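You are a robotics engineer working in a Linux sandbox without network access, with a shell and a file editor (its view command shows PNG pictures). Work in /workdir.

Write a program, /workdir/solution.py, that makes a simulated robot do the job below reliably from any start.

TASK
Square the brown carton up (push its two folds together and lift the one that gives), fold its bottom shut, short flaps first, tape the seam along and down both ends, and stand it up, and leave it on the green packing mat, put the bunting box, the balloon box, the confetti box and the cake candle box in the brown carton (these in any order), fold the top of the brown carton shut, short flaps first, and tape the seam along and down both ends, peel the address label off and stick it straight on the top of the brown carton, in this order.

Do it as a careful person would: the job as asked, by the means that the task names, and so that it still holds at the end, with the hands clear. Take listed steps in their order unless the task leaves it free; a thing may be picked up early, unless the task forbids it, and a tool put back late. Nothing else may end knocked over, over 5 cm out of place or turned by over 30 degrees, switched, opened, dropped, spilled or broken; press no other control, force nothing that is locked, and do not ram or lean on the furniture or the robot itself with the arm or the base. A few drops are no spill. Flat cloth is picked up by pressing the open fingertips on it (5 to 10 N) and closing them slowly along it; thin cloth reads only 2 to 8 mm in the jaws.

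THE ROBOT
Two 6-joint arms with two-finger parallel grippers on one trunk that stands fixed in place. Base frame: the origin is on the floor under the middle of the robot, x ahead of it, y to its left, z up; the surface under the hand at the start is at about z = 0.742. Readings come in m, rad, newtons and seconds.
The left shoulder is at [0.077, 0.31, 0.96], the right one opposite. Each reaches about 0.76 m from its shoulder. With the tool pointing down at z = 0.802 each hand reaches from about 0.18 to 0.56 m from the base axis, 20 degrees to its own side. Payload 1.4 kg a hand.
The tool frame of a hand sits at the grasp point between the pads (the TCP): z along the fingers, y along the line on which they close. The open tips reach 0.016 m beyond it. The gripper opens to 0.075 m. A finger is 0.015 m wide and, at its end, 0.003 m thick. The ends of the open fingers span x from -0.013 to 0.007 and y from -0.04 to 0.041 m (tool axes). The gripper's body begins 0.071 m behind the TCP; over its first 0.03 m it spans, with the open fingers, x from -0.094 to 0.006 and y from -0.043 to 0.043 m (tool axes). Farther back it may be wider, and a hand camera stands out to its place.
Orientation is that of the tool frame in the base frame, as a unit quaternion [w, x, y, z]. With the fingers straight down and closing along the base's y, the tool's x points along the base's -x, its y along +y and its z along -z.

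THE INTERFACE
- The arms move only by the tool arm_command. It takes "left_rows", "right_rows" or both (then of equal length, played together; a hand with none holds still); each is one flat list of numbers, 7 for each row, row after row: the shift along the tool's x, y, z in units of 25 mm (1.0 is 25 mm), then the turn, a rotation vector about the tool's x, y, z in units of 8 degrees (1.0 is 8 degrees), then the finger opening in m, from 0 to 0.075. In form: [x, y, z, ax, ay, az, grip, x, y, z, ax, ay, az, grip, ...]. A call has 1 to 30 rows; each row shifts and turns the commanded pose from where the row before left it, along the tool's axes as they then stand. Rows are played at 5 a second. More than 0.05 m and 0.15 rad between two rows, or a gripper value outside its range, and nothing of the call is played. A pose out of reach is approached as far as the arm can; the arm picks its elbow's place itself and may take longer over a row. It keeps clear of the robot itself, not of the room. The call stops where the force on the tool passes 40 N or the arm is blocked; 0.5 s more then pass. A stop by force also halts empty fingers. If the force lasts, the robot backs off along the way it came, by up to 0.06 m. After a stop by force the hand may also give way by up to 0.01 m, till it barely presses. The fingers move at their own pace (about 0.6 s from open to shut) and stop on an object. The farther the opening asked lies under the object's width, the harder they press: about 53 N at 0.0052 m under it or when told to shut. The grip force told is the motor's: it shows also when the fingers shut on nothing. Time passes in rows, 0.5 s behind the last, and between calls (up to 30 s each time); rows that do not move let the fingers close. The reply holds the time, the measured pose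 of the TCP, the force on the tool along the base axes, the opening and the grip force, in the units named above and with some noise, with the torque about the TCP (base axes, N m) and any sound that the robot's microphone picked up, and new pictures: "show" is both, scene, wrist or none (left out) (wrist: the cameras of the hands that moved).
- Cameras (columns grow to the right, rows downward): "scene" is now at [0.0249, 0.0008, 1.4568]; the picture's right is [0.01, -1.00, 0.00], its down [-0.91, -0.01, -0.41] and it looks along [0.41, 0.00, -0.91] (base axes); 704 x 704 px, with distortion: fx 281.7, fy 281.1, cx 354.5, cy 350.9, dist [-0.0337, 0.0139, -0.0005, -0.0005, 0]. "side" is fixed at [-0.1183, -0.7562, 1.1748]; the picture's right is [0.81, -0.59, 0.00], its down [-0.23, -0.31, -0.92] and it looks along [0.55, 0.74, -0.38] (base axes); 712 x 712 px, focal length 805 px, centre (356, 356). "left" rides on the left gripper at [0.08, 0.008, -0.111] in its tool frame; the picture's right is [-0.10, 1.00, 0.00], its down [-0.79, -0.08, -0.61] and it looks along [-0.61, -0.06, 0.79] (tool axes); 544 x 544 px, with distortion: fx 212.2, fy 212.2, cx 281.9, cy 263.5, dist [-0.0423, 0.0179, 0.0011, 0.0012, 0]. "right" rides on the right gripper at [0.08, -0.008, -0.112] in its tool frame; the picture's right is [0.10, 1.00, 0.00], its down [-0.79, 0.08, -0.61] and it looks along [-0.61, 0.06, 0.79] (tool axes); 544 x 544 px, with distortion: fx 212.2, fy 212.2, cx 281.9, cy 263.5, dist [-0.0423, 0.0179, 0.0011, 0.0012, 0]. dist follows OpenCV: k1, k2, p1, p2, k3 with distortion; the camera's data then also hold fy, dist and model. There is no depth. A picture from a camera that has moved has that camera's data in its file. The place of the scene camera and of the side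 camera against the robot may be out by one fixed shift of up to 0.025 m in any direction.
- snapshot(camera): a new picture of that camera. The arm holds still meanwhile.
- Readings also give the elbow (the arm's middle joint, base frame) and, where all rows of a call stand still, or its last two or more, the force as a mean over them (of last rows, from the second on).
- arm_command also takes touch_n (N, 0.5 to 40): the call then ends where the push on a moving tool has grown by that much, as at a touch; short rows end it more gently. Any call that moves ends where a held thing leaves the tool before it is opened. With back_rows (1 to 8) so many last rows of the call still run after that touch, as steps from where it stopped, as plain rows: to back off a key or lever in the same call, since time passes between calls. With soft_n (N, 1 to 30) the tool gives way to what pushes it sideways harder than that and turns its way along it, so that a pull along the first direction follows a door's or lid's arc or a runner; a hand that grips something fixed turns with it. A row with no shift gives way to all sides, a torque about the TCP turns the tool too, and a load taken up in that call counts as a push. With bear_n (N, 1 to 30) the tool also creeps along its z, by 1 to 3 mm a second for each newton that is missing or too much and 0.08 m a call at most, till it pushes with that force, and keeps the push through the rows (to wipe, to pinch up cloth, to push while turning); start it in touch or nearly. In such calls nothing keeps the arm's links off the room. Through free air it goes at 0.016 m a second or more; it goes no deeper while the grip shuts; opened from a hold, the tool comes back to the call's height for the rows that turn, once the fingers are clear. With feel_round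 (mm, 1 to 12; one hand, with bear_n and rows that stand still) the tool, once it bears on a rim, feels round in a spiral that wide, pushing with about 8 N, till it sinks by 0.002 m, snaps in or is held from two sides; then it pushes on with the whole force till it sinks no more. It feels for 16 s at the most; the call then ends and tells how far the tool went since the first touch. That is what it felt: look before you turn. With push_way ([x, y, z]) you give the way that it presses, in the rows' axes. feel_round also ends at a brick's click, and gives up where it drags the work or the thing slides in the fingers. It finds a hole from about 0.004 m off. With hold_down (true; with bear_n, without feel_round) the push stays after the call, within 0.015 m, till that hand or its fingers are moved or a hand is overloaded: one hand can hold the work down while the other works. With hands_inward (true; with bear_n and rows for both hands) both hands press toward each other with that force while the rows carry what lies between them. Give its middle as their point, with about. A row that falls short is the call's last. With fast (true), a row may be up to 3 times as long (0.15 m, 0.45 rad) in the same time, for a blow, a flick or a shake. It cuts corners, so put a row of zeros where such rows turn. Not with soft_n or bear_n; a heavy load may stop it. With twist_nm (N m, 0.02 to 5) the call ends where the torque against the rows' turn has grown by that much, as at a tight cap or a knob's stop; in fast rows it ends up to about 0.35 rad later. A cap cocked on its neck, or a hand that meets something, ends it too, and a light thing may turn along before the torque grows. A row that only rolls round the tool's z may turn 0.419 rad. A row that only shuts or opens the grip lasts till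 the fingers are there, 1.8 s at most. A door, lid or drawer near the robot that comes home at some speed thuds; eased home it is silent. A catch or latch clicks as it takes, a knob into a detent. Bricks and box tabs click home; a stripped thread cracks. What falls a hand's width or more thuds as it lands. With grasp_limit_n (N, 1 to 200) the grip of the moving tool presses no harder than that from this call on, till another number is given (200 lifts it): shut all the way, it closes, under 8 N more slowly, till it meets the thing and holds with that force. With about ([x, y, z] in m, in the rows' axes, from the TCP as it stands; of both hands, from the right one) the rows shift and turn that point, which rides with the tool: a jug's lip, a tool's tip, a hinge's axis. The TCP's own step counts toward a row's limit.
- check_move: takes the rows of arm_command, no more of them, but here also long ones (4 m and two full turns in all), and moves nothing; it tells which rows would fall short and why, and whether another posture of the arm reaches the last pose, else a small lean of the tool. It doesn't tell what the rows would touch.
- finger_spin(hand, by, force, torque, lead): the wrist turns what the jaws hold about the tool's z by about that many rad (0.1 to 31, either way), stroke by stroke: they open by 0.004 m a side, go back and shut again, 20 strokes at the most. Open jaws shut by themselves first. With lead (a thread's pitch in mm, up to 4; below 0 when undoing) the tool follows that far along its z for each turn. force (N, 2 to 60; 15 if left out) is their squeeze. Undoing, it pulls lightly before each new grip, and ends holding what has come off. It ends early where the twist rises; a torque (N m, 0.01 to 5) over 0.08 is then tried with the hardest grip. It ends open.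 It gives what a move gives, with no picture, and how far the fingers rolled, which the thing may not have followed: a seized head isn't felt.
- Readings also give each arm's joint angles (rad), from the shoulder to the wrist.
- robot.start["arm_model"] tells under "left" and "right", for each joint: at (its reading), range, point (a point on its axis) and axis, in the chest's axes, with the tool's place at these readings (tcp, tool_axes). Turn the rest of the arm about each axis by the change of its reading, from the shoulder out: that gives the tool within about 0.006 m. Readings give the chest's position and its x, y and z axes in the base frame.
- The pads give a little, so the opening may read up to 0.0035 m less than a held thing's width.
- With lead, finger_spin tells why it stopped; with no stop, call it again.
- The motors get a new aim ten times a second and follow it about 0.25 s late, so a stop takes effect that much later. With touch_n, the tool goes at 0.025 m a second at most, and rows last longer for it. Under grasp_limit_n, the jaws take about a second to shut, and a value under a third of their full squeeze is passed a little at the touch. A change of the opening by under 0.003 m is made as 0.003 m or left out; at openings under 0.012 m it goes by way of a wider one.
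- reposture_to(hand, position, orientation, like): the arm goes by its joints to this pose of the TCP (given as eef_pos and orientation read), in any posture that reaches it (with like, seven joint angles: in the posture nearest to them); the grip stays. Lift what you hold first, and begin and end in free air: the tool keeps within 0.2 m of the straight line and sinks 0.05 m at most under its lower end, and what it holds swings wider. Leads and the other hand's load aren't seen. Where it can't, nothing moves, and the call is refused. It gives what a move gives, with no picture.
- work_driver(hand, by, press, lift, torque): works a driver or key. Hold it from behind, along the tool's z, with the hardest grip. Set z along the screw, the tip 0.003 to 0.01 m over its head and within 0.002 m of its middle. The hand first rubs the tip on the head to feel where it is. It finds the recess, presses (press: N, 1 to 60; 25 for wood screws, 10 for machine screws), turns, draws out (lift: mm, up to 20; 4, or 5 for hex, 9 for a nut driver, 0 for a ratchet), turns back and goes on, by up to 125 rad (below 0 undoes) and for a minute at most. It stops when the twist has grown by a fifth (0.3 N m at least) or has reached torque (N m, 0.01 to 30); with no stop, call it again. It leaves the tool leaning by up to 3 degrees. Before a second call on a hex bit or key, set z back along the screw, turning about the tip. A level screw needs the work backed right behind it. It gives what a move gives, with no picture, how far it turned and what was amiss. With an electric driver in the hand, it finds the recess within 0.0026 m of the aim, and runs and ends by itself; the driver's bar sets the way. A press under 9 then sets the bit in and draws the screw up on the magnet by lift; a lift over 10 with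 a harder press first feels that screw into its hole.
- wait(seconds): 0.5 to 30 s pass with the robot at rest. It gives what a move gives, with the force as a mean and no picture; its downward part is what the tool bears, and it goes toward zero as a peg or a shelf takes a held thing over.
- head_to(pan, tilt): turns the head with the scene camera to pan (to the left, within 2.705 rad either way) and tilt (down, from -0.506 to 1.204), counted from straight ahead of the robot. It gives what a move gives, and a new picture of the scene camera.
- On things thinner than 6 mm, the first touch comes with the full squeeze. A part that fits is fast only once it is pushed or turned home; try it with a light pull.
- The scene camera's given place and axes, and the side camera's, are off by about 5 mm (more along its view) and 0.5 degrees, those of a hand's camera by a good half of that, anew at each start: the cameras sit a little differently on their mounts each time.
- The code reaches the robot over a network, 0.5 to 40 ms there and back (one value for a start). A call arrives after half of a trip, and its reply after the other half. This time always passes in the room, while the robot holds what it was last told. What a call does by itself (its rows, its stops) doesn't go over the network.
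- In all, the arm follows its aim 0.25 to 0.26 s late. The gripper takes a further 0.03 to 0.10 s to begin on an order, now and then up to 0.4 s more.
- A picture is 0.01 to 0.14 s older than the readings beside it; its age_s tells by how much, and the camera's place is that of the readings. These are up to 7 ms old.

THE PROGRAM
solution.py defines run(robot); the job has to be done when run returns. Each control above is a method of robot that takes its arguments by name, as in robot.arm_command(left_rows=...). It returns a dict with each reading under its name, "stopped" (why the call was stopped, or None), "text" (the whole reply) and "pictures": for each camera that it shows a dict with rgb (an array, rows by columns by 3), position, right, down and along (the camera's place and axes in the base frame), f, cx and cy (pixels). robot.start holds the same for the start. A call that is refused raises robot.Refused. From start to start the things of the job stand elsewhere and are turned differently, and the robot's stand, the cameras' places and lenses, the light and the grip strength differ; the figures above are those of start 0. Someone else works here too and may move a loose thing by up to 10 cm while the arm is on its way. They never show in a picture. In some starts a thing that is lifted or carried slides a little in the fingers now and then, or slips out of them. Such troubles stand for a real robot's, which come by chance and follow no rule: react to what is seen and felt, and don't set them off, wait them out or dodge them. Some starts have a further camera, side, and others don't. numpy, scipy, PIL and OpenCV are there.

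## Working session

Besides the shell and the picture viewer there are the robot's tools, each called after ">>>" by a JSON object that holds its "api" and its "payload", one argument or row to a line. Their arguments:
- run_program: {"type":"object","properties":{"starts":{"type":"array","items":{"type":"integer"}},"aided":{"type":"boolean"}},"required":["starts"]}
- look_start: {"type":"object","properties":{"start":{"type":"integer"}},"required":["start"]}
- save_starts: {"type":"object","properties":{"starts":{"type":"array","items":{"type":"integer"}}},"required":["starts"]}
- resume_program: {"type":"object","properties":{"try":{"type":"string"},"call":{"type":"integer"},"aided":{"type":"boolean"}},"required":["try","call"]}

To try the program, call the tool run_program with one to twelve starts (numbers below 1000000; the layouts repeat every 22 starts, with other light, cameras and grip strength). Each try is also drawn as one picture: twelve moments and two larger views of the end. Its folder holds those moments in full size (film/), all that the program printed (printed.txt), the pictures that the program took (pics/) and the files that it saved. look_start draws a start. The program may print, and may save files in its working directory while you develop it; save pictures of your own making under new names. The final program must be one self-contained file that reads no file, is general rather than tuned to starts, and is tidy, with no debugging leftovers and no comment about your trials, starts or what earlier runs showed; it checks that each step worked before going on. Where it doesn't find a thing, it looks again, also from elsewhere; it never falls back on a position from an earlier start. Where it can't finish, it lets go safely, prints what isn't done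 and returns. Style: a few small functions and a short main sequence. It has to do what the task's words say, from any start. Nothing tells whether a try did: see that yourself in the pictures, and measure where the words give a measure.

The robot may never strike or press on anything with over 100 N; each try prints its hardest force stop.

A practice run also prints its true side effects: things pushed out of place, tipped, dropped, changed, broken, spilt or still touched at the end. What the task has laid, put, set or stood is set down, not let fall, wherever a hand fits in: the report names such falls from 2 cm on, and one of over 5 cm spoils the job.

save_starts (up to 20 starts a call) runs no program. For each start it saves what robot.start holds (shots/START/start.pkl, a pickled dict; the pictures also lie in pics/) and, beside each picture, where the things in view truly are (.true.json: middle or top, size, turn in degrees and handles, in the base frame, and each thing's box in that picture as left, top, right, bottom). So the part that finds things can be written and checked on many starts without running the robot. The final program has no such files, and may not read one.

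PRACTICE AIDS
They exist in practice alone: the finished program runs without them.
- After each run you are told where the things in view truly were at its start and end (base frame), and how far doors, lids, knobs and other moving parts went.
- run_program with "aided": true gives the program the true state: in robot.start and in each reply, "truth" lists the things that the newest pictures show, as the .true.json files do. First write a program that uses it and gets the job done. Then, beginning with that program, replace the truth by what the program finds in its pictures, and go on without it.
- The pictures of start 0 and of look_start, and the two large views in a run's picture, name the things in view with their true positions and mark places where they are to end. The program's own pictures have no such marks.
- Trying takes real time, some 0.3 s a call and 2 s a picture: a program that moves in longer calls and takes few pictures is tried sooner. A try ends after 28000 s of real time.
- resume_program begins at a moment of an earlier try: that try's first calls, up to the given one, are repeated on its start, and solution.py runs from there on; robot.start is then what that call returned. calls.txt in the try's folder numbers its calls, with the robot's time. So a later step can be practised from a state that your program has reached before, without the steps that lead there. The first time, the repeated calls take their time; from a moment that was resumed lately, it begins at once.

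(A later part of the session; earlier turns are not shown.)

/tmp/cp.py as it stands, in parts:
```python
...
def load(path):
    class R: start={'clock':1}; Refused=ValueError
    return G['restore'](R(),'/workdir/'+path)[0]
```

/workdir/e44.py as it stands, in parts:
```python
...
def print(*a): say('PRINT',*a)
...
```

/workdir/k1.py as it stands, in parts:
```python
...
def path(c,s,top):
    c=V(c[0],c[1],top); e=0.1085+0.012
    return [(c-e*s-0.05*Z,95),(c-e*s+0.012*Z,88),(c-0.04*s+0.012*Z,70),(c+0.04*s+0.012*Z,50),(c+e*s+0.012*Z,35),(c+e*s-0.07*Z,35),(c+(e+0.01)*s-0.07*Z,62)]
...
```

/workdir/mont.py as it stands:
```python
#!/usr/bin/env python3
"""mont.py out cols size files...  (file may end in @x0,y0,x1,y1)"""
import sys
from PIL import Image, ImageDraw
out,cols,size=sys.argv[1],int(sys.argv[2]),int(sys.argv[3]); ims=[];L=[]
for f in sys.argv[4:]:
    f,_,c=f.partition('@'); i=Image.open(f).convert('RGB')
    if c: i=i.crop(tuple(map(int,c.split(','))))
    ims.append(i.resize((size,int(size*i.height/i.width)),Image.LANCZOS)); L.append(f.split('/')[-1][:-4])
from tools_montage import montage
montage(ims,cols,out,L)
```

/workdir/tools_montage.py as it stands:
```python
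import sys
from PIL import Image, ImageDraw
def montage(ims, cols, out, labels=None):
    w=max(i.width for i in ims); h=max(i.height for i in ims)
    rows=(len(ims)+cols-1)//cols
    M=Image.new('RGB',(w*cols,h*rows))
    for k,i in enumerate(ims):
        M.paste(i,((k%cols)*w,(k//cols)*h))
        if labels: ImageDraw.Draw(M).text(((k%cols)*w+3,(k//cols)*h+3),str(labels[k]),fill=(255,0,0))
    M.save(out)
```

```bash
cd /workdir && cat > tl.py <<'E'
import sys,glob,os
s,a,b=sys.argv[1],int(sys.argv[2]),int(sys.argv[3]); L=[l.split() for l in open(f'runs/{s}/calls.txt') if l[0].isdigit()]
pics=sorted(glob.glob(f'runs/{s}/pics/*.png')); pics=[os.path.basename(p)[:-4] for p in pics if not os.path.basename(p).startswith('000')]
out=[];k=0
for l in L:
    if l[3] in('snapshot','head_to'): out.append('[%s]'%(pics[k].replace('_scene','S').replace('_right','R').replace('_left','L'))); k+=1
    else: out.append('%s:%.0f%s'%(l[0],float(l[1]),'' if l[3]=='arm_command' else l[3][:3]))
print('==',s,' '.join(out[a:b]))
E
python3 tl.py 104_start63 218 246; python3 tl.py 104_start66 205 262; python3 tl.py 104_start70 365 522; ls runs/104_start66/pics | grep right.png | tr '\n' ' ';  ls runs/104_start70/pics | grep right.png | tr '\n' ' '; head -3 runs/104_start70/calls.txt; cat runs/104_start70/pics/000_right.json | head -c 600
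```

```text
== 104_start63 219:510 220:514 [253S] 222:519 223:524 224:525 225:526 226:527 [259R] 228:528 229:530 [262R] 231:531 232:536 233:538 234:540 235:541 236:543 237:544 238:549 239:550rep 240:554 241:555rep [275S] [276S] [277S] [278S] [279S]
== 104_start66 [237S] 207:454 208:456 209:458 210:459 211:460 212:465 [244S] 214:474 [246S] 216:475 217:477 218:482 219:482 220:483 221:484 222:485 223:487 224:494 225:495 226:497 227:498 228:499 229:504 230:508 [263S] 232:516 233:520 234:525 235:530 236:535 237:536 238:540 [272S] 240:546 241:551 242:552 243:553 [277R] 245:554 246:556 [280R] 248:557 249:562 250:563 251:564 252:565 253:567 254:568 255:570 256:571 257:573 258:578 259:578rep 260:582 261:583rep [296S]
== 104_start70 366:868 367:870 368:872 369:873 370:874 371:879 [407S] 373:888 374:891 375:896 376:901 377:906 378:907 379:911 [415S] 381:917 382:922 383:923 384:924 [420R] 386:926 387:927 [423R] 389:928 390:934 391:934 [427R] 393:937 394:938 395:940 396:945 397:946 398:948 399:953 400:954 401:955 402:956 403:957 404:958 405:959 406:964 [443S] 408:970 409:971 [446R] 411:973 412:975 413:976 414:979 415:980 416:981 417:983 418:984 419:985 420:986 421:990 [458S] 423:998 424:1001 425:1006 426:1008 427:1014 428:1015 429:1018 [466S] 431:1025 432:1029 433:1030 434:1031 [471R] 436:1033 437:1034 [474R] 439:1036 440:1041 441:1042 442:1043 [479R] 444:1045 445:1047 446:1048 447:1053 448:1054 449:1056 450:1061 451:1062 452:1063 453:1064 454:1066 455:1067 456:1068 457:1072 [494S] [495S] [496S] 461:1088 462:1089 [499R] 464:1094 465:1097 [502S] 467:1103 468:1104 469:1105 [506R] 471:1107 472:1108 473:1110 474:1111 475:1112 476:1113 477:1115 478:1116 479:1117 480:1120 [517S] 482:1127 483:1130 484:1135 485:1138 486:1143 487:1144 488:1148 [525S] 490:1154 491:1158 492:1159 493:1160 [530R]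 495:1162 496:1163 [533R] 498:1165 499:1169 500:1170 501:1171 502:1172 [539R] 504:1174 505:1176 506:1178 507:1182 508:1184 509:1185 510:1190 511:1190 512:1191 513:1193 514:1194 515:1195 516:1196 517:1200 [554S] [555S] [556S] [557S] [558S]
000_right.png 018_right.png 020_right.png 022_right.png 025_right.png 027_right.png 030_right.png 037_right.png 053_right.png 171_right.png 277_right.png 280_right.png 000_right.png 021_right.png 023_right.png 025_right.png 028_right.png 030_right.png 071_right.png 088_right.png 191_right.png 420_right.png 423_right.png 427_right.png 446_right.png 471_right.png 474_right.png 479_right.png 499_right.png 506_right.png 530_right.png 533_right.png 539_right.png 1 1.5 s arm_command
2 2.6 s head_to
3 5.7 s arm_command
{"position": [0.2201, -0.4039, 1.0661], "right": [-0.0905, 0.9958, -0.0116], "down": [0.7884, 0.0788, 0.61], "along": [0.6084, 0.0461, -0.7923], "f": 212.2, "cx": 281.9, "cy": 263.5, "fy": 212.2, "dist": [-0.0423, 0.0179, 0.0011, 0.0012, 0], "model": "radial", "age_s": 0.021}
```

```bash
cd /workdir && P=runs/104_start; ./mont.py /tmp/m.png 5 384 ${P}70/pics/{420,423,427,474,479}_right.png ${P}70/pics/{533,539}_right.png ${P}63/pics/262_right.png ${P}66/pics/280_right.png ${P}59/pics/588_right.png $(ls ${P}58/pics/*_right.png | sed -n '10,20p' | tail -7 | head -5); ls ${P}58/pics/*_right.png | tr '\n' ' ' | sed 's/runs.104_start58.pics.//g'; ls ${P}61/pics/*_right.png | tr '\n' ' ' | sed 's/runs.104_start61.pics.//g'
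```

```text
000_right.png 020_right.png 023_right.png 025_right.png 027_right.png 030_right.png 045_right.png 147_right.png 244_right.png 247_right.png 251_right.png 364_right.png 379_right.png 474_right.png 477_right.png 482_right.png 543_right.png 559_right.png 000_right.png 020_right.png 023_right.png 025_right.png 027_right.png 030_right.png 054_right.png 071_right.png 089_right.png 168_right.png 279_right.png 282_right.png 287_right.png 400_right.png 417_right.png 515_right.png 518_right.png 523_right.png 569_right.png 572_right.png 577_right.png 598_right.png 624_right.png 627_right.png 631_right.png 695_right.png 
```

View /tmp/m.png

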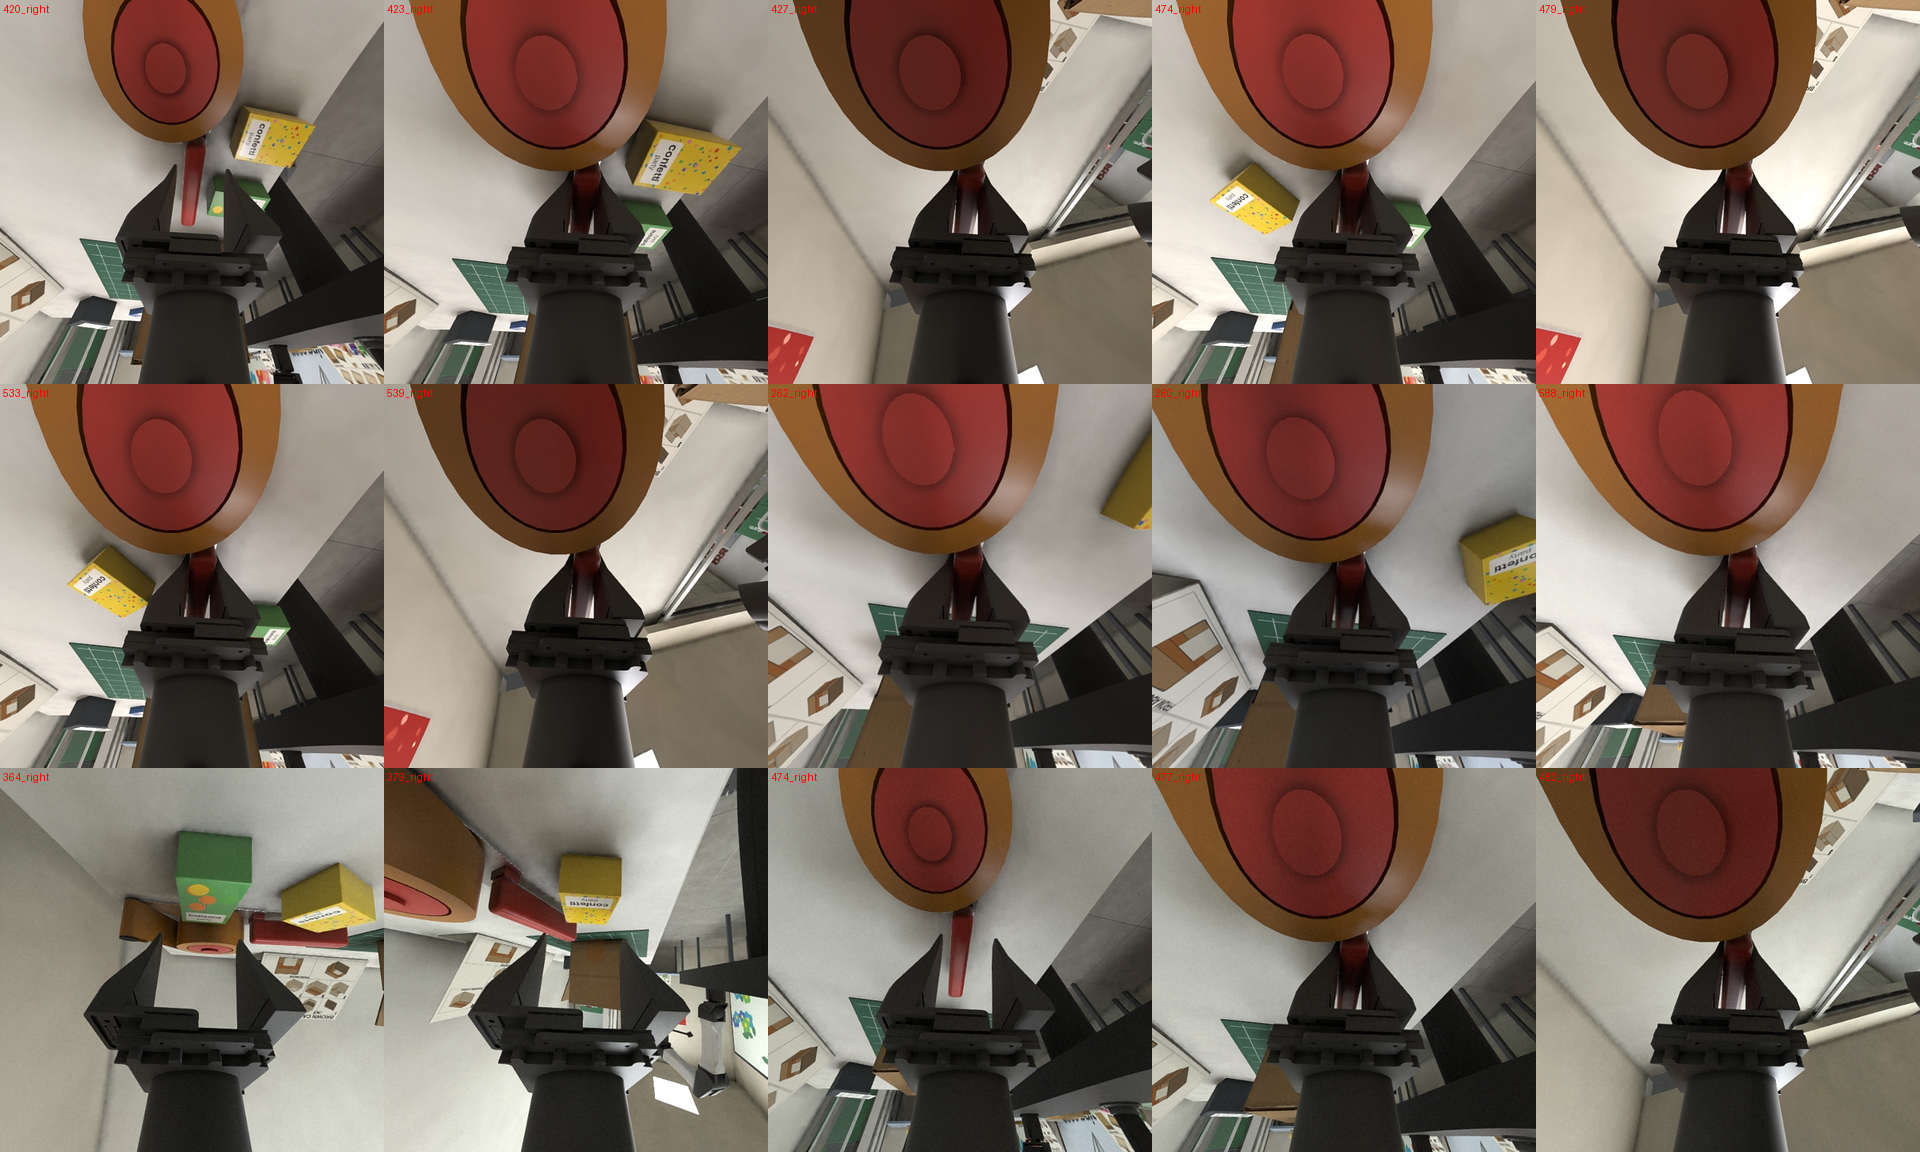

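```bash
cd /workdir && for f in $(grep -l "left the tool" runs/09*/log.txt runs/10[013]*/log.txt); do d=$(dirname $f); for n in $(grep "left the tool" $f | sed 's/.*\[\([0-9]*\)\].*/\1/'); do echo "$d $(grep -E "^$n " $d/trace.txt | cut -c1-170)"; done; done; python3 - <<'E'
import json,glob
for s in (63,66):
    print(json.load(open(glob.glob(f'/workdir/shots/{s%22}/pics/*scene.true.json')[0])).__repr__().split("'red tape gun'")[1][:330])
E
grep -n "def fold_long" -A42 src/i_flaps.py; cat src/b_cam.py | sed -n 1,50p
```

```text
runs/090_start23 59 96s make_room/set_aside/take_box rows4 | R tip [ 458 -272  793] f [-1  0  0] o 0.0372 
runs/090_start24 334 671s tape/set_down/travel rows22 | R tip [ 476 -386  816] f [0 0 0] o 0.0000 roller s -485 x -174 z -83 rise -2 tq 0.03 tilt -88.3 yaw -1.7 heard: thud
runs/090_start24 433 892s fill/stow/travel rows23 | R tip [ 329 -473  944] f [0 0 0] o 0.0322 
runs/090_start25 144 296s close/move_gun rows23 | R tip [ 491 -341  812] f [1 0 0] o 0.0000 roller s -618 x 53 z -36 rise -2 tq -0.00 tilt -88.5 yaw -0.9 
runs/090_start25 278 549s seal/tape/settle rows2 | R tip [ 536 -226 1070] f [ 0  0 -1] o 0.0000 roller s -150 x 17 z -39 rise 89 tq -0.01 tilt 3.7 yaw -0.2 
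runs/099_start33 285 572s make_room/set_aside/take_box rows4 | R tip [ 405 -400  795] f [1 0 0] o 0.0399 
runs/099_start35 65 113s make_room/set_aside/take_box rows3 | R tip [ 376 -188  809] f [ 0 -1 -1] o 0.0421 
runs/099_start35 529 1151s fill/stow/travel rows22 | R tip [ 386 -382  822] f [ 0  0 -1] o 0.0281 
runs/099_start45 742 1592s put_gun_back/move_gun rows23 | R tip [ 520 -402  813] f [-3  0  1] o 0.0000 roller s -513 x 109 z -2 rise -5 tq -0.00 tilt -87.0 yaw -1.5 
runs/099_start45 759 1616s move_gun/set_down/settle rows2 | R tip [ 556 -419  810] f [3 0 0] o 0.0000 roller s -442 x 203 z -6 rise -14 tq 0.01 tilt -87.8 yaw -0.9 
144:def fold_long(rig, carton):
145-    """Shut the near flap and then the far one, and leave the left hand's fingers on the two of them."""
146-    left, right = rig.hands
147-    s, things = carton.seam, list(rig.things.values())
148-    yaw = bearing(s) / DEG
149-
150-    def arc(name, R, along):
151-        start = carton.flaps[name, carton.upper]
152-        return [on_flap(carton, name, start, R, along * s, 0.06, off=0.025)] + [
153-            on_flap(carton, name, a, R, along * s, 0.06) for a in np.linspace(start, 90 * DEG, int(4 - start / 0.3) + 5)]
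154-
155-    hook = choose(left, [arc(carton.far, lean(yaw - 180 + turn, pitch), LONG / 2 - 0.025)
156-                         for turn in (0, 10, 20) for pitch in (30, 22)], things)
157-    push = choose(right, [arc(carton.near, lean(yaw - 90 + turn, pitch), along)
158-                          for along in (0.0, -0.02) for turn in (25, 40, 10) for pitch in (50, 60)],
159-                  things, bodies(left, hook), enough=0.012)
160-    rig.travel(right, push[0][:3], carton.blocks())
161-    rig.move({right: push[1:] + [pushing(push[-1], -16 * Z)]}, speed=0.06, rest=1)
162-    carton = carton.folded(carton.near, 90 * DEG)
163-    rig.travel(left, hook[0][:3], carton.blocks())
164-    rig.move({left: hook[1:]}, speed=0.06, rest=1)
165-    tell(rig, 'long in')  # DEV
166-    hold = tips(carton.middle + (TALL / 2 + 0.005) * Z + (LONG / 2 - 0.025) * s, hook[0][1], 0.034)
167-    rig.move({left: [raised(hold, 0.003), pushing(hold, -12 * Z)]}, speed=0.02, rest=2)
168-    rig.move({right: [backed(push[-1], 0.06)]}, speed=0.1)
169-    return carton.but(skew=88 * DEG, flaps={**carton.flaps, **{(wall, carton.upper): 90 * DEG for wall in WALLS}})


# ---------------------------------------------------------------- cameras

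class Camera:
    """One picture, its colours balanced on the table, with the place it was taken from."""

    def __init__(self, shot):
        self.rgb = shot["rgb"]
        self.p = np.array(shot["position"], float)
        self.R = Rotation.from_matrix(np.column_stack([shot["right"], shot["down"], shot["along"]])).as_matrix()
        self.f, self.c = V(shot["f"], shot.get("fy", shot["f"])), V(shot["cx"], shot["cy"])
        self.k = np.array(shot.get("dist", [0] * 5), float)
        some = self.rgb[::4, ::4].reshape(-1, 3).astype(np.float32)
        grey = some[(np.ptp(some, axis=1) < 0.45 * some.mean(1)) & (some.max(1) < 252)]
        white = np.median(grey[grey.min(1) >= np.percentile(grey.min(1), 85)], 0)
        self.image = self.rgb.astype(np.float32) / white

    def pixel(self, P):
        Q = (np.asarray(P, float) - self.p) @ self.R
        depth = np.maximum(Q[..., 2], 1e-3)
        x, y = np.clip(Q[..., 0] / depth, -3, 3), np.clip(Q[..., 1] / depth, -3, 3)
        k, r = self.k, x * x + y * y
        g = 1 + r * (k[0] + r * (k[1] + r * k[4]))
        return np.stack([x * g + 2 * k[2] * x * y + k[3] * (r + 2 * x * x),
                         y * g + k[2] * (r + 2 * y * y) + 2 * k[3] * x * y], -1) * self.f + self.c

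    def ray(self, uv):
        uv = np.asarray(uv, float)
        K = np.array([[self.f[0], 0, self.c[0]], [0, self.f[1], self.c[1]], [0, 0, 1]])
        xy = cv2.undistortPoints(uv.reshape(-1, 1, 2), K, self.k).reshape(uv.shape)
        return np.concatenate([xy, np.ones(xy.shape[:-1] + (1,))], -1) @ self.R.T

    def on_level(self, uv, z):
        d = self.ray(uv)
        return self.p + d * ((z - self.p[2]) / d[..., 2:])

    def moved(self, x, pivot):
        cam, R = copy.copy(self), rot(x[3:6])
        cam.R, cam.p = R @ self.R, pivot + R @ (self.p - pivot) + x[:3]
        return cam


def sample(image, uv):
    """The image's values at these pixels; nan outside it."""
    flat = uv.reshape(len(uv), -1, 2).astype(np.float32)
    out = cv2.remap(image, flat[..., 0], flat[..., 1], cv2.INTER_LINEAR, borderValue=(np.nan,) * 4)
    return out.reshape(uv.shape[:-1] + image.shape[2:])


Traceback (most recent call last):
  File "<stdin>", line 3, in <module>
IndexError: list index out of range
```

```bash
cd /workdir && P=runs/104_start; ./mont.py /tmp/m.png 3 600 ${P}63/pics/275_scene.png@400,200,560,360 ${P}66/pics/296_scene.png@400,240,560,400 ${P}59/pics/600_scene.png@370,210,530,370 ${P}63/film/00_0s.png ${P}69/pics/139_scene.png@200,180,500,440 ${P}69/pics/199_scene.png@200,180,500,440
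```

```text
(no output)
```

View /tmp/m.png

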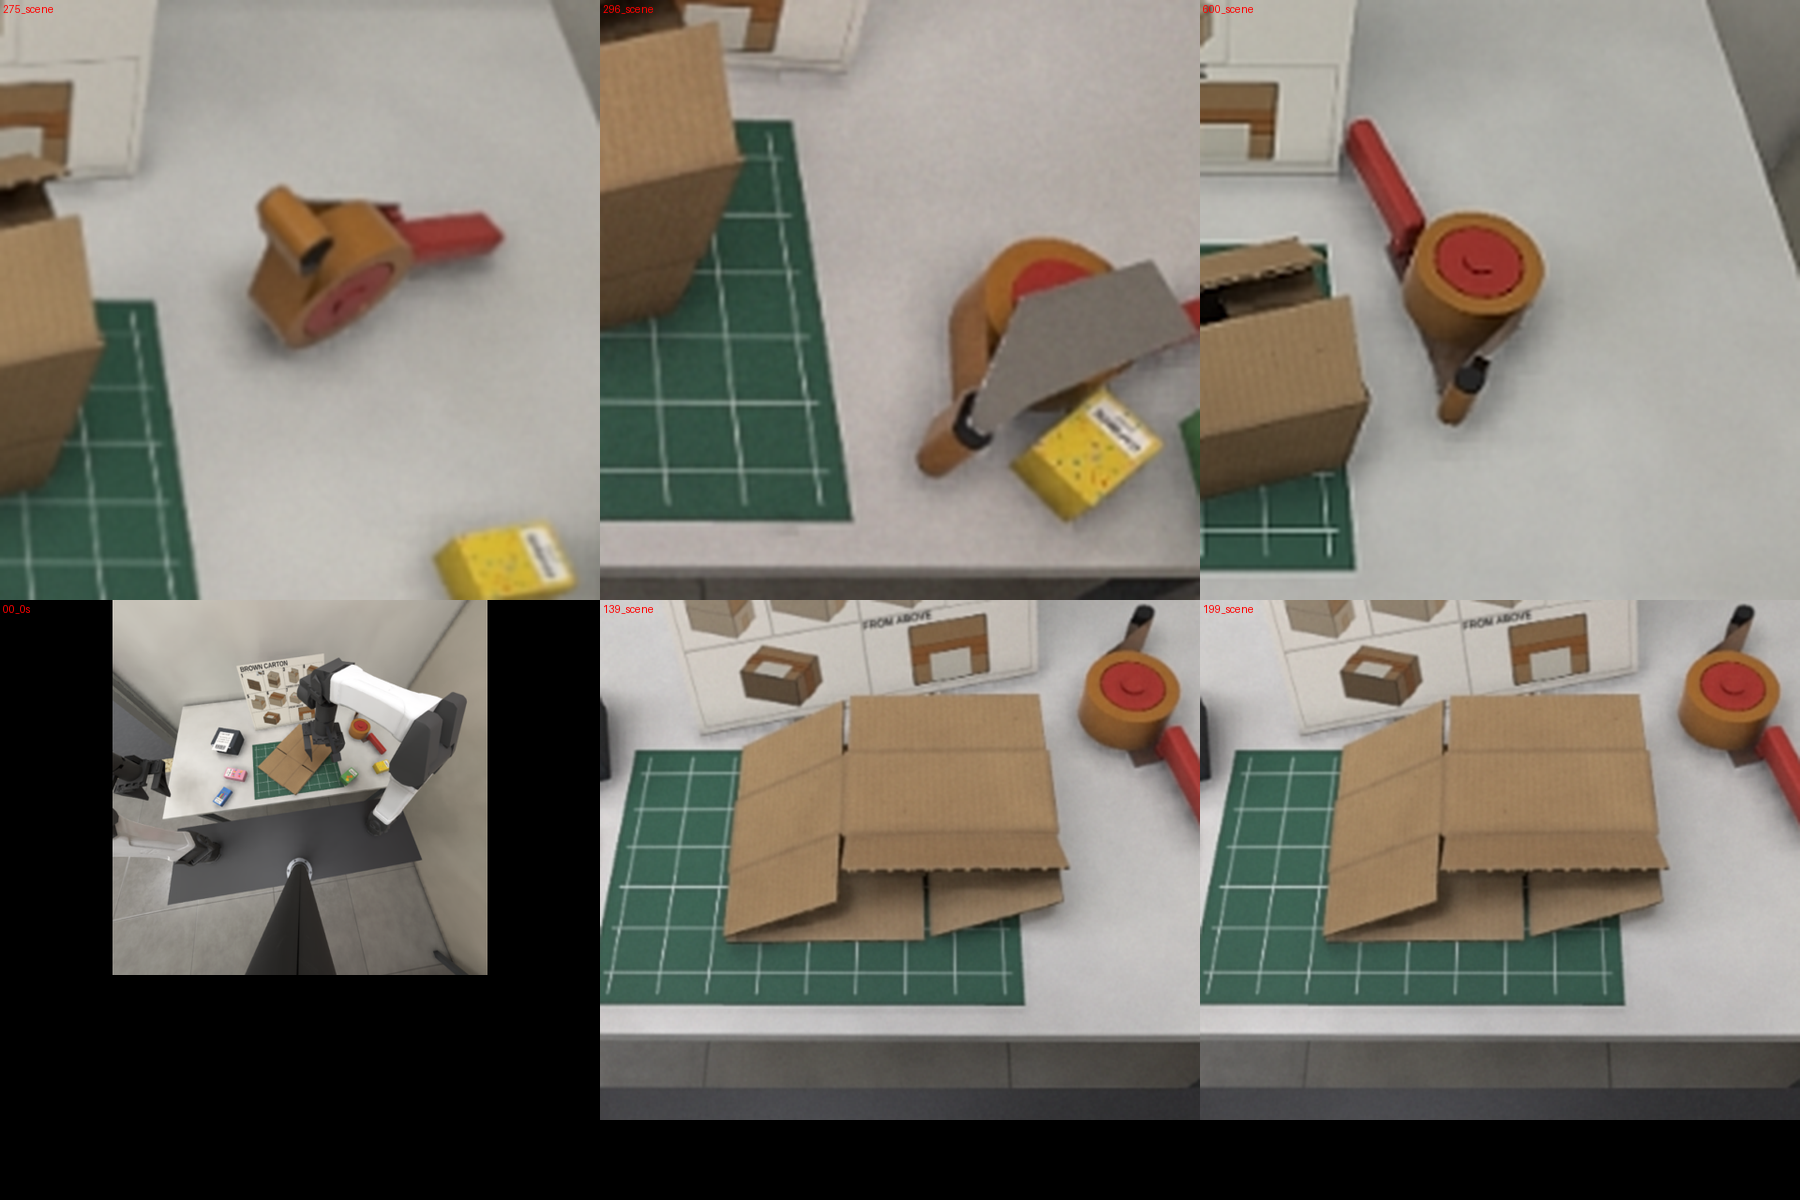

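```bash
cd /workdir && ls && wc -l src/*.py solution.py && cat src/j_gun.py
```

```text
D7.pkl
LAY.pkl
__pycache__
a1.py
a2.py
b1.py
build.sh
cfg.py
clean.sh
dev.py
dg.sh
dry.py
e1.py
e10.py
e11.py
e12.py
e13.py
e14.py
e15.py
e16.py
e17.py
e18.py
e19.py
e2.py
e20.py
e21.py
e22.py
e23.py
e24.py
e25.py
e26.py
e27.py
e28.py
e29.py
e3.py
e30.py
e31.py
e32.py
e33.py
e34.py
e35.py
e4.py
e40.py
e41.py
e42.py
e43.py
e44.py
e5.py
e6.py
e7.py
e8.py
e9.py
ed.py
g1.py
k1.py
k10.py
k11.py
k12.py
k13.py
k14.py
k15.py
k16.py
k17.py
k18.py
k19.py
k2.py
k20.py
k21.py
k22.py
k23.py
k24.py
k25.py
k3.py
k30.py
k31.py
k32.py
k33.py
k34.py
k35.py
k4.py
k5.py
k6.py
k7.py
k8.py
k9.py
kin.py
last.sh
lay.py
lg.sh
lib.py
lib0.py
m.png
mont.py
p1.py
pics
runs
scan.py
shots
solution.py
src
start0
t1.py
t2.py
tgrid.py
tl.py
tools_montage.py
top.py
tr.sh
v
vd.py
vis0.py
   171 src/a_geom.py
   125 src/b_cam.py
   245 src/c_move.py
   193 src/d_plan.py
   101 src/e_carton.py
   236 src/f_see.py
   197 src/f_watch.py
    70 src/g_handle.py
   147 src/h_square.py
   169 src/i_flaps.py
   175 src/j_gun.py
   174 src/k_boxes.py
    86 src/l_label.py
   199 src/m_job.py
   165 src/z_dev.py
  2256 solution.py
  4709 total


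# ---------------------------------------------------------------- the tape gun

ROLLER, HANDLE, GUN_CENTRE, GUN_WEIGHT = V(0.1415, -0.0505, 0), V(-0.045, -0.0175, -0.004), V(0.02, -0.005, 0), 3.9
ROLL, END, DEPTH = 0.012, LONG / 2 + BOARD, 0.055  # the roller's radius, the seam's half length, the tape's way down a wall
AIMS = (0.003, 0.01, -0.005)  # how far aside of the seam the first strip and any further ones are aimed
GUN = np.array([(f, -0.0175, 0, 0.019) for f in (-0.138, -0.11, -0.08, -0.05, -0.02)]
               + [(0.04 + 0.03 * np.cos(a), 0.008 + 0.03 * np.sin(a), 0, 0.029) for a in np.arange(8) * np.pi / 4]
               + [(f, l, z, 0.014) for f, l in ((0.1415, -0.0505), (0.115, -0.03)) for z in (-0.014, 0.014)])


def lying_gun(handle, yaw):
    R = rot(yaw * Z)
    return Gun(handle - R @ HANDLE, R)


def take_gun(rig, blocks, facing, then=()):
    """Grip the lying gun's handle from above, the fingers' slope toward its nose (0) or its end (180), fit to lay it then so."""
    hand, gun = rig.right, rig.things["gun"]

    def ways(opening):
        for pitch in (90, 80, 70, 60, 50) if facing == 0 else (90,):
            R = lean(facing, pitch)
            poses = [(g.p + g.R @ (HANDLE - 0.025 * X * (facing == 0)), g.R @ R, opening) for g in (gun, *then)]
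            yield [raised(poses[0], 0.06), *poses]

    around = all_but(rig, "gun") + blocks
    wide, narrow = (choose(hand, ways(opening), around, enough=0.015)[1:] for opening in (0.05, 0.036))
    path = wide if margin(hand, wide, around) > min(0.005, margin(hand, narrow, around) - 0.001) else narrow
    pick = (path[0][0] + reach_for(rig, hand, "gun", path[0], blocks), *path[0][1:])
    rig.move({hand: [raised(pick, 0.038), pick]}, speed=0.08, rest=1)
    if abs(rig.grip(hand, 0.0, grasp_limit_n=200) - 0.022) > 0.004:
        raise Failed("the fingers missed the gun's handle")
    p, R = V(*path[0][0][:2], hand.pose[0][2]), path[0][1]
    del rig.things["gun"]
    hand.hold(np.column_stack([(gun.p + GUN[:, :3] @ gun.R.T - p) @ R, GUN[:, 3]]),
              GUN_WEIGHT, (gun.p + gun.R @ GUN_CENTRE - p) @ R, path[0])
    return path, ((p - gun.p) @ gun.R, gun.R.T @ R)


def red_in_hand(rig):
    return View(Camera(rig.call("snapshot", camera="right")["pictures"]["right"])).coloured("red")


def check_seat(rig, seat):
    """Make sure that the hand's camera still sees the gun's red parts where it saw them first."""
    now = red_in_hand(rig)
    say('   seat %.3f' % ((now & seat).sum() / max(1, (now | seat).sum())), seat.sum(), now.sum())  # DEV
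    if (now & seat).sum() < 0.9 * (now | seat).sum():
        raise Failed("the gun has slid in the fingers")


def move_gun(rig, carton, goal):
    """Lay the gun like goal."""
    gun, hand, blocks = rig.things["gun"], rig.right, carton.blocks()
    start, end = gun.p + gun.R @ HANDLE, goal.p + goal.R @ HANDLE
    first, last = bearing(gun.R[:, 0]), bearing(goal.R[:, 0])
    path, _ = take_gun(rig, blocks, 0, [lying_gun(start + (end - start) * t, first + (last - first) * t) for t in np.linspace(0, 1, 7)[1:]])
    rig.move({hand: [raised(pose, 0.06)[:2] for pose in path]}, speed=0.08, turn=0.5)
    set_down(rig, hand, path[-1], blocks)
    rig.things["gun"] = goal
    return carton


def gun_pose(grip, roller, s, rise, force=0 * Z):
    """The hand's pose that presses the roller on a point with a force, the handle leading along s and raised by rise degrees."""
    nose, left = -s * np.cos(rise * DEG) - Z * np.sin(rise * DEG), Z * np.cos(rise * DEG) - s * np.sin(rise * DEG)
    G = np.column_stack([nose, left, cross(nose, left)])
    p = roller + G @ (grip[0] - ROLLER)
    return p, G @ grip[1], 0.0, np.r_[force, cross(roller - p, force)]


def roller_of(hand):
    return hand.body(hand.pose)[-4:-2, :3].mean(0)


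class Strip:
    """One run of the held gun over the carton, aimed so far aside of the seam; the left hand holds the carton meanwhile."""

    def __init__(self, rig, carton, aside):
        self.rig, self.carton, self.grip, self.sounds = rig, carton, None, []
        self.s, self.away, self.facing = carton.seam, cross(carton.seam, Z), rig.left.pose[1]
        self.top = carton.top + aside * self.away

    def hold(self, along, force, height=0.004):
        """The left hand's pose with one fingertip on each long flap."""
        return pushing(tips(self.carton.top + along * self.s + height * Z, self.facing, 0.034), -force * Z)

    def roll(self, along, height, rise, onward=0.0, down=0.0):
        """The right hand's pose that has the roller there, pressing onward and down."""
        return gun_pose(self.grip, self.top + along * self.s + height * Z, self.s, rise, onward * self.s - down * Z)

    def stretch(self, *legs, reached=-np.inf):
        """Go these legs, steer the roller back into its lane after each, and note what was heard."""
        rig, right = self.rig, self.rig.right
        for leg in legs:
            rig.move(leg, speed=0.04)
            right.trim = right.trim - 0.8 * self.away * ((roller_of(right) - self.top) @ self.away)
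        self.sounds.append(set(rig.heard))
        rig.heard.clear()
        if (roller_of(right) - self.top) @ self.s < reached - 0.018:
            raise Failed("the roller is stuck")

    def up_first_wall(self):
        rig, right, roll = self.rig, self.rig.right, self.roll
        rig.move({right: [roll(-END - ROLL, -DEPTH, 95), roll(-END - ROLL, -DEPTH, 95, 5.5)]}, speed=0.04, rest=2)
        wall = roller_of(right)
        rig.heard.clear()
        rig.move({right: [roll(-END - ROLL, 0, 90, 5.5), roll(-END - 0.008, 0.01, 88, 3)]}, speed=0.04)
        for height in (0.001, 0.004, 0.007, 0.01):
            rig.move({right: [roll(-END - 0.004, ROLL + height, 86, 1.5), roll(0.016 - END, ROLL + height, 83, 1)]}, speed=0.04)
            if (roller_of(right) - wall) @ self.s > 0.011:
                break
        else:
            raise Failed("the roller doesn't get over the edge")
        rig.heard.discard("snap")
        self.stretch({right: [roll(0.016 - END, ROLL, 83, 1, 3.5), roll(0.026 - END, ROLL, 80, 0.8, 5.5)]}, reached=0.026 - END)

    def to_middle(self):
        """Roll on to the middle of the seam while the left hand gives way, and then take that hand off."""
        rig, (left, right), roll, hold = self.rig, self.rig.hands, self.roll, self.hold
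        self.stretch({right: [roll(-0.065, ROLL, 75, 0, 7)]}, {right: [roll(-0.035, ROLL, 70, 0, 7)], left: [hold(0.055, 9)]},
                     {right: [roll(0, ROLL, 70, 0, 7)], left: [hold(0.095, 9)]}, reached=-0.005)
        rig.move({left: [hold(0.1, 0, 0.01), hold(0.2, 0)]}, speed=0.1)
        rig.travel(left, overhead(left), self.carton.blocks())

    def round_last_edge(self, rise):
        roll = self.roll
        return [roll(END - 0.012, ROLL, rise, 0, 6), roll(END, ROLL, rise, 0, 4.5), roll(END + 0.011, 0.007, rise, 0, 1.5),
                roll(END + ROLL + 0.002, -0.008, rise), *[roll(END + ROLL, -down, rise, -5.5) for down in (0.015, 0.035, DEPTH + 0.005)]]

    def down_last_wall(self):
        """Finish the seam, go down the last wall and tip the gun to cut; tells whether the strip seems whole.

        It does if it was heard to unwind on each stretch, didn't snap on the way, and the roller got far enough down."""
        rig, (left, right), roll, sounds = self.rig, self.rig.hands, self.roll, self.sounds
        finish = choose(right, [self.round_last_edge(rise) for rise in (22, 27, 32)], list(rig.things.values()), enough=0.02)
        self.stretch({right: [roll(0.03, ROLL, 55, 0, 6.5)]}, {right: [roll(0.062, ROLL, 40, 0, 6.5)]}, {right: finish[:1]},
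                     reached=END - 0.012)
        spots = [along * self.s - across * self.away for across in (0.055, 0.062) for along in (0, 0.03, -0.03)]
        release = hold_down(rig, self.carton, spots, finish + [right.command(pose) for pose in finish])
        self.stretch({right: finish[1:-2]})
        self.stretch({right: finish[-2:-1]})
        rig.move({right: finish[-1:]}, speed=0.04)
        whole = ("snap" not in set.union(*sounds) and all("rip" in heard for heard in sounds[:3] + [sounds[4] | rig.heard])
                 and (self.top - roller_of(right))[2] > DEPTH - 0.015)
        say('   strip', whole, sounds, rig.heard, 'last z %.0f' % ((roller_of(right) - self.top)[2] * 1000))  # DEV
        rig.move({right: [roll(END + ROLL + 0.02, -DEPTH, 27)]}, speed=0.04)
        rig.move({left: release}, speed=0.1)
        rig.travel(left, overhead(left), self.carton.blocks())
        rig.move({right: [roll(END + 0.045, -DEPTH - 0.005, 52), roll(END + 0.05, 0.07, 55), roll(0, 0.07, 65)]}, speed=0.1)
        return whole


def tape(rig, carton, aside):
    """Roll one strip up the right wall, along the seam and down the left wall; the left hand starts on the two long flaps."""
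    (left, right), blocks = rig.hands, carton.blocks()
    gun, strip = rig.things["gun"], Strip(rig, carton, aside)
    rig.move({left: [strip.hold(0.08, 9), strip.hold(0, 9), strip.hold(0, 20)]}, speed=0.06)
    lying, strip.grip = take_gun(rig, blocks, 180)
    seat = red_in_hand(rig)
    rig.move({right: [raised(lying[0], 0.1)[:2]]}, speed=0.1)
    ready = strip.roll(-END - 0.04, -DEPTH, 90)
    rig.travel(right, ready[:3], blocks)
    rig.settle({right: ready}, within=0.002)
    gun_log(rig, carton, aside)  # DEV
    check_seat(rig, seat)
    strip.up_first_wall()
    strip.to_middle()
    gun_log(rig, carton, aside)  # DEV
    rig.whole_strip = strip.down_last_wall()
    set_down(rig, right, lying[0], blocks)
    rig.things["gun"] = gun
    return carton
```

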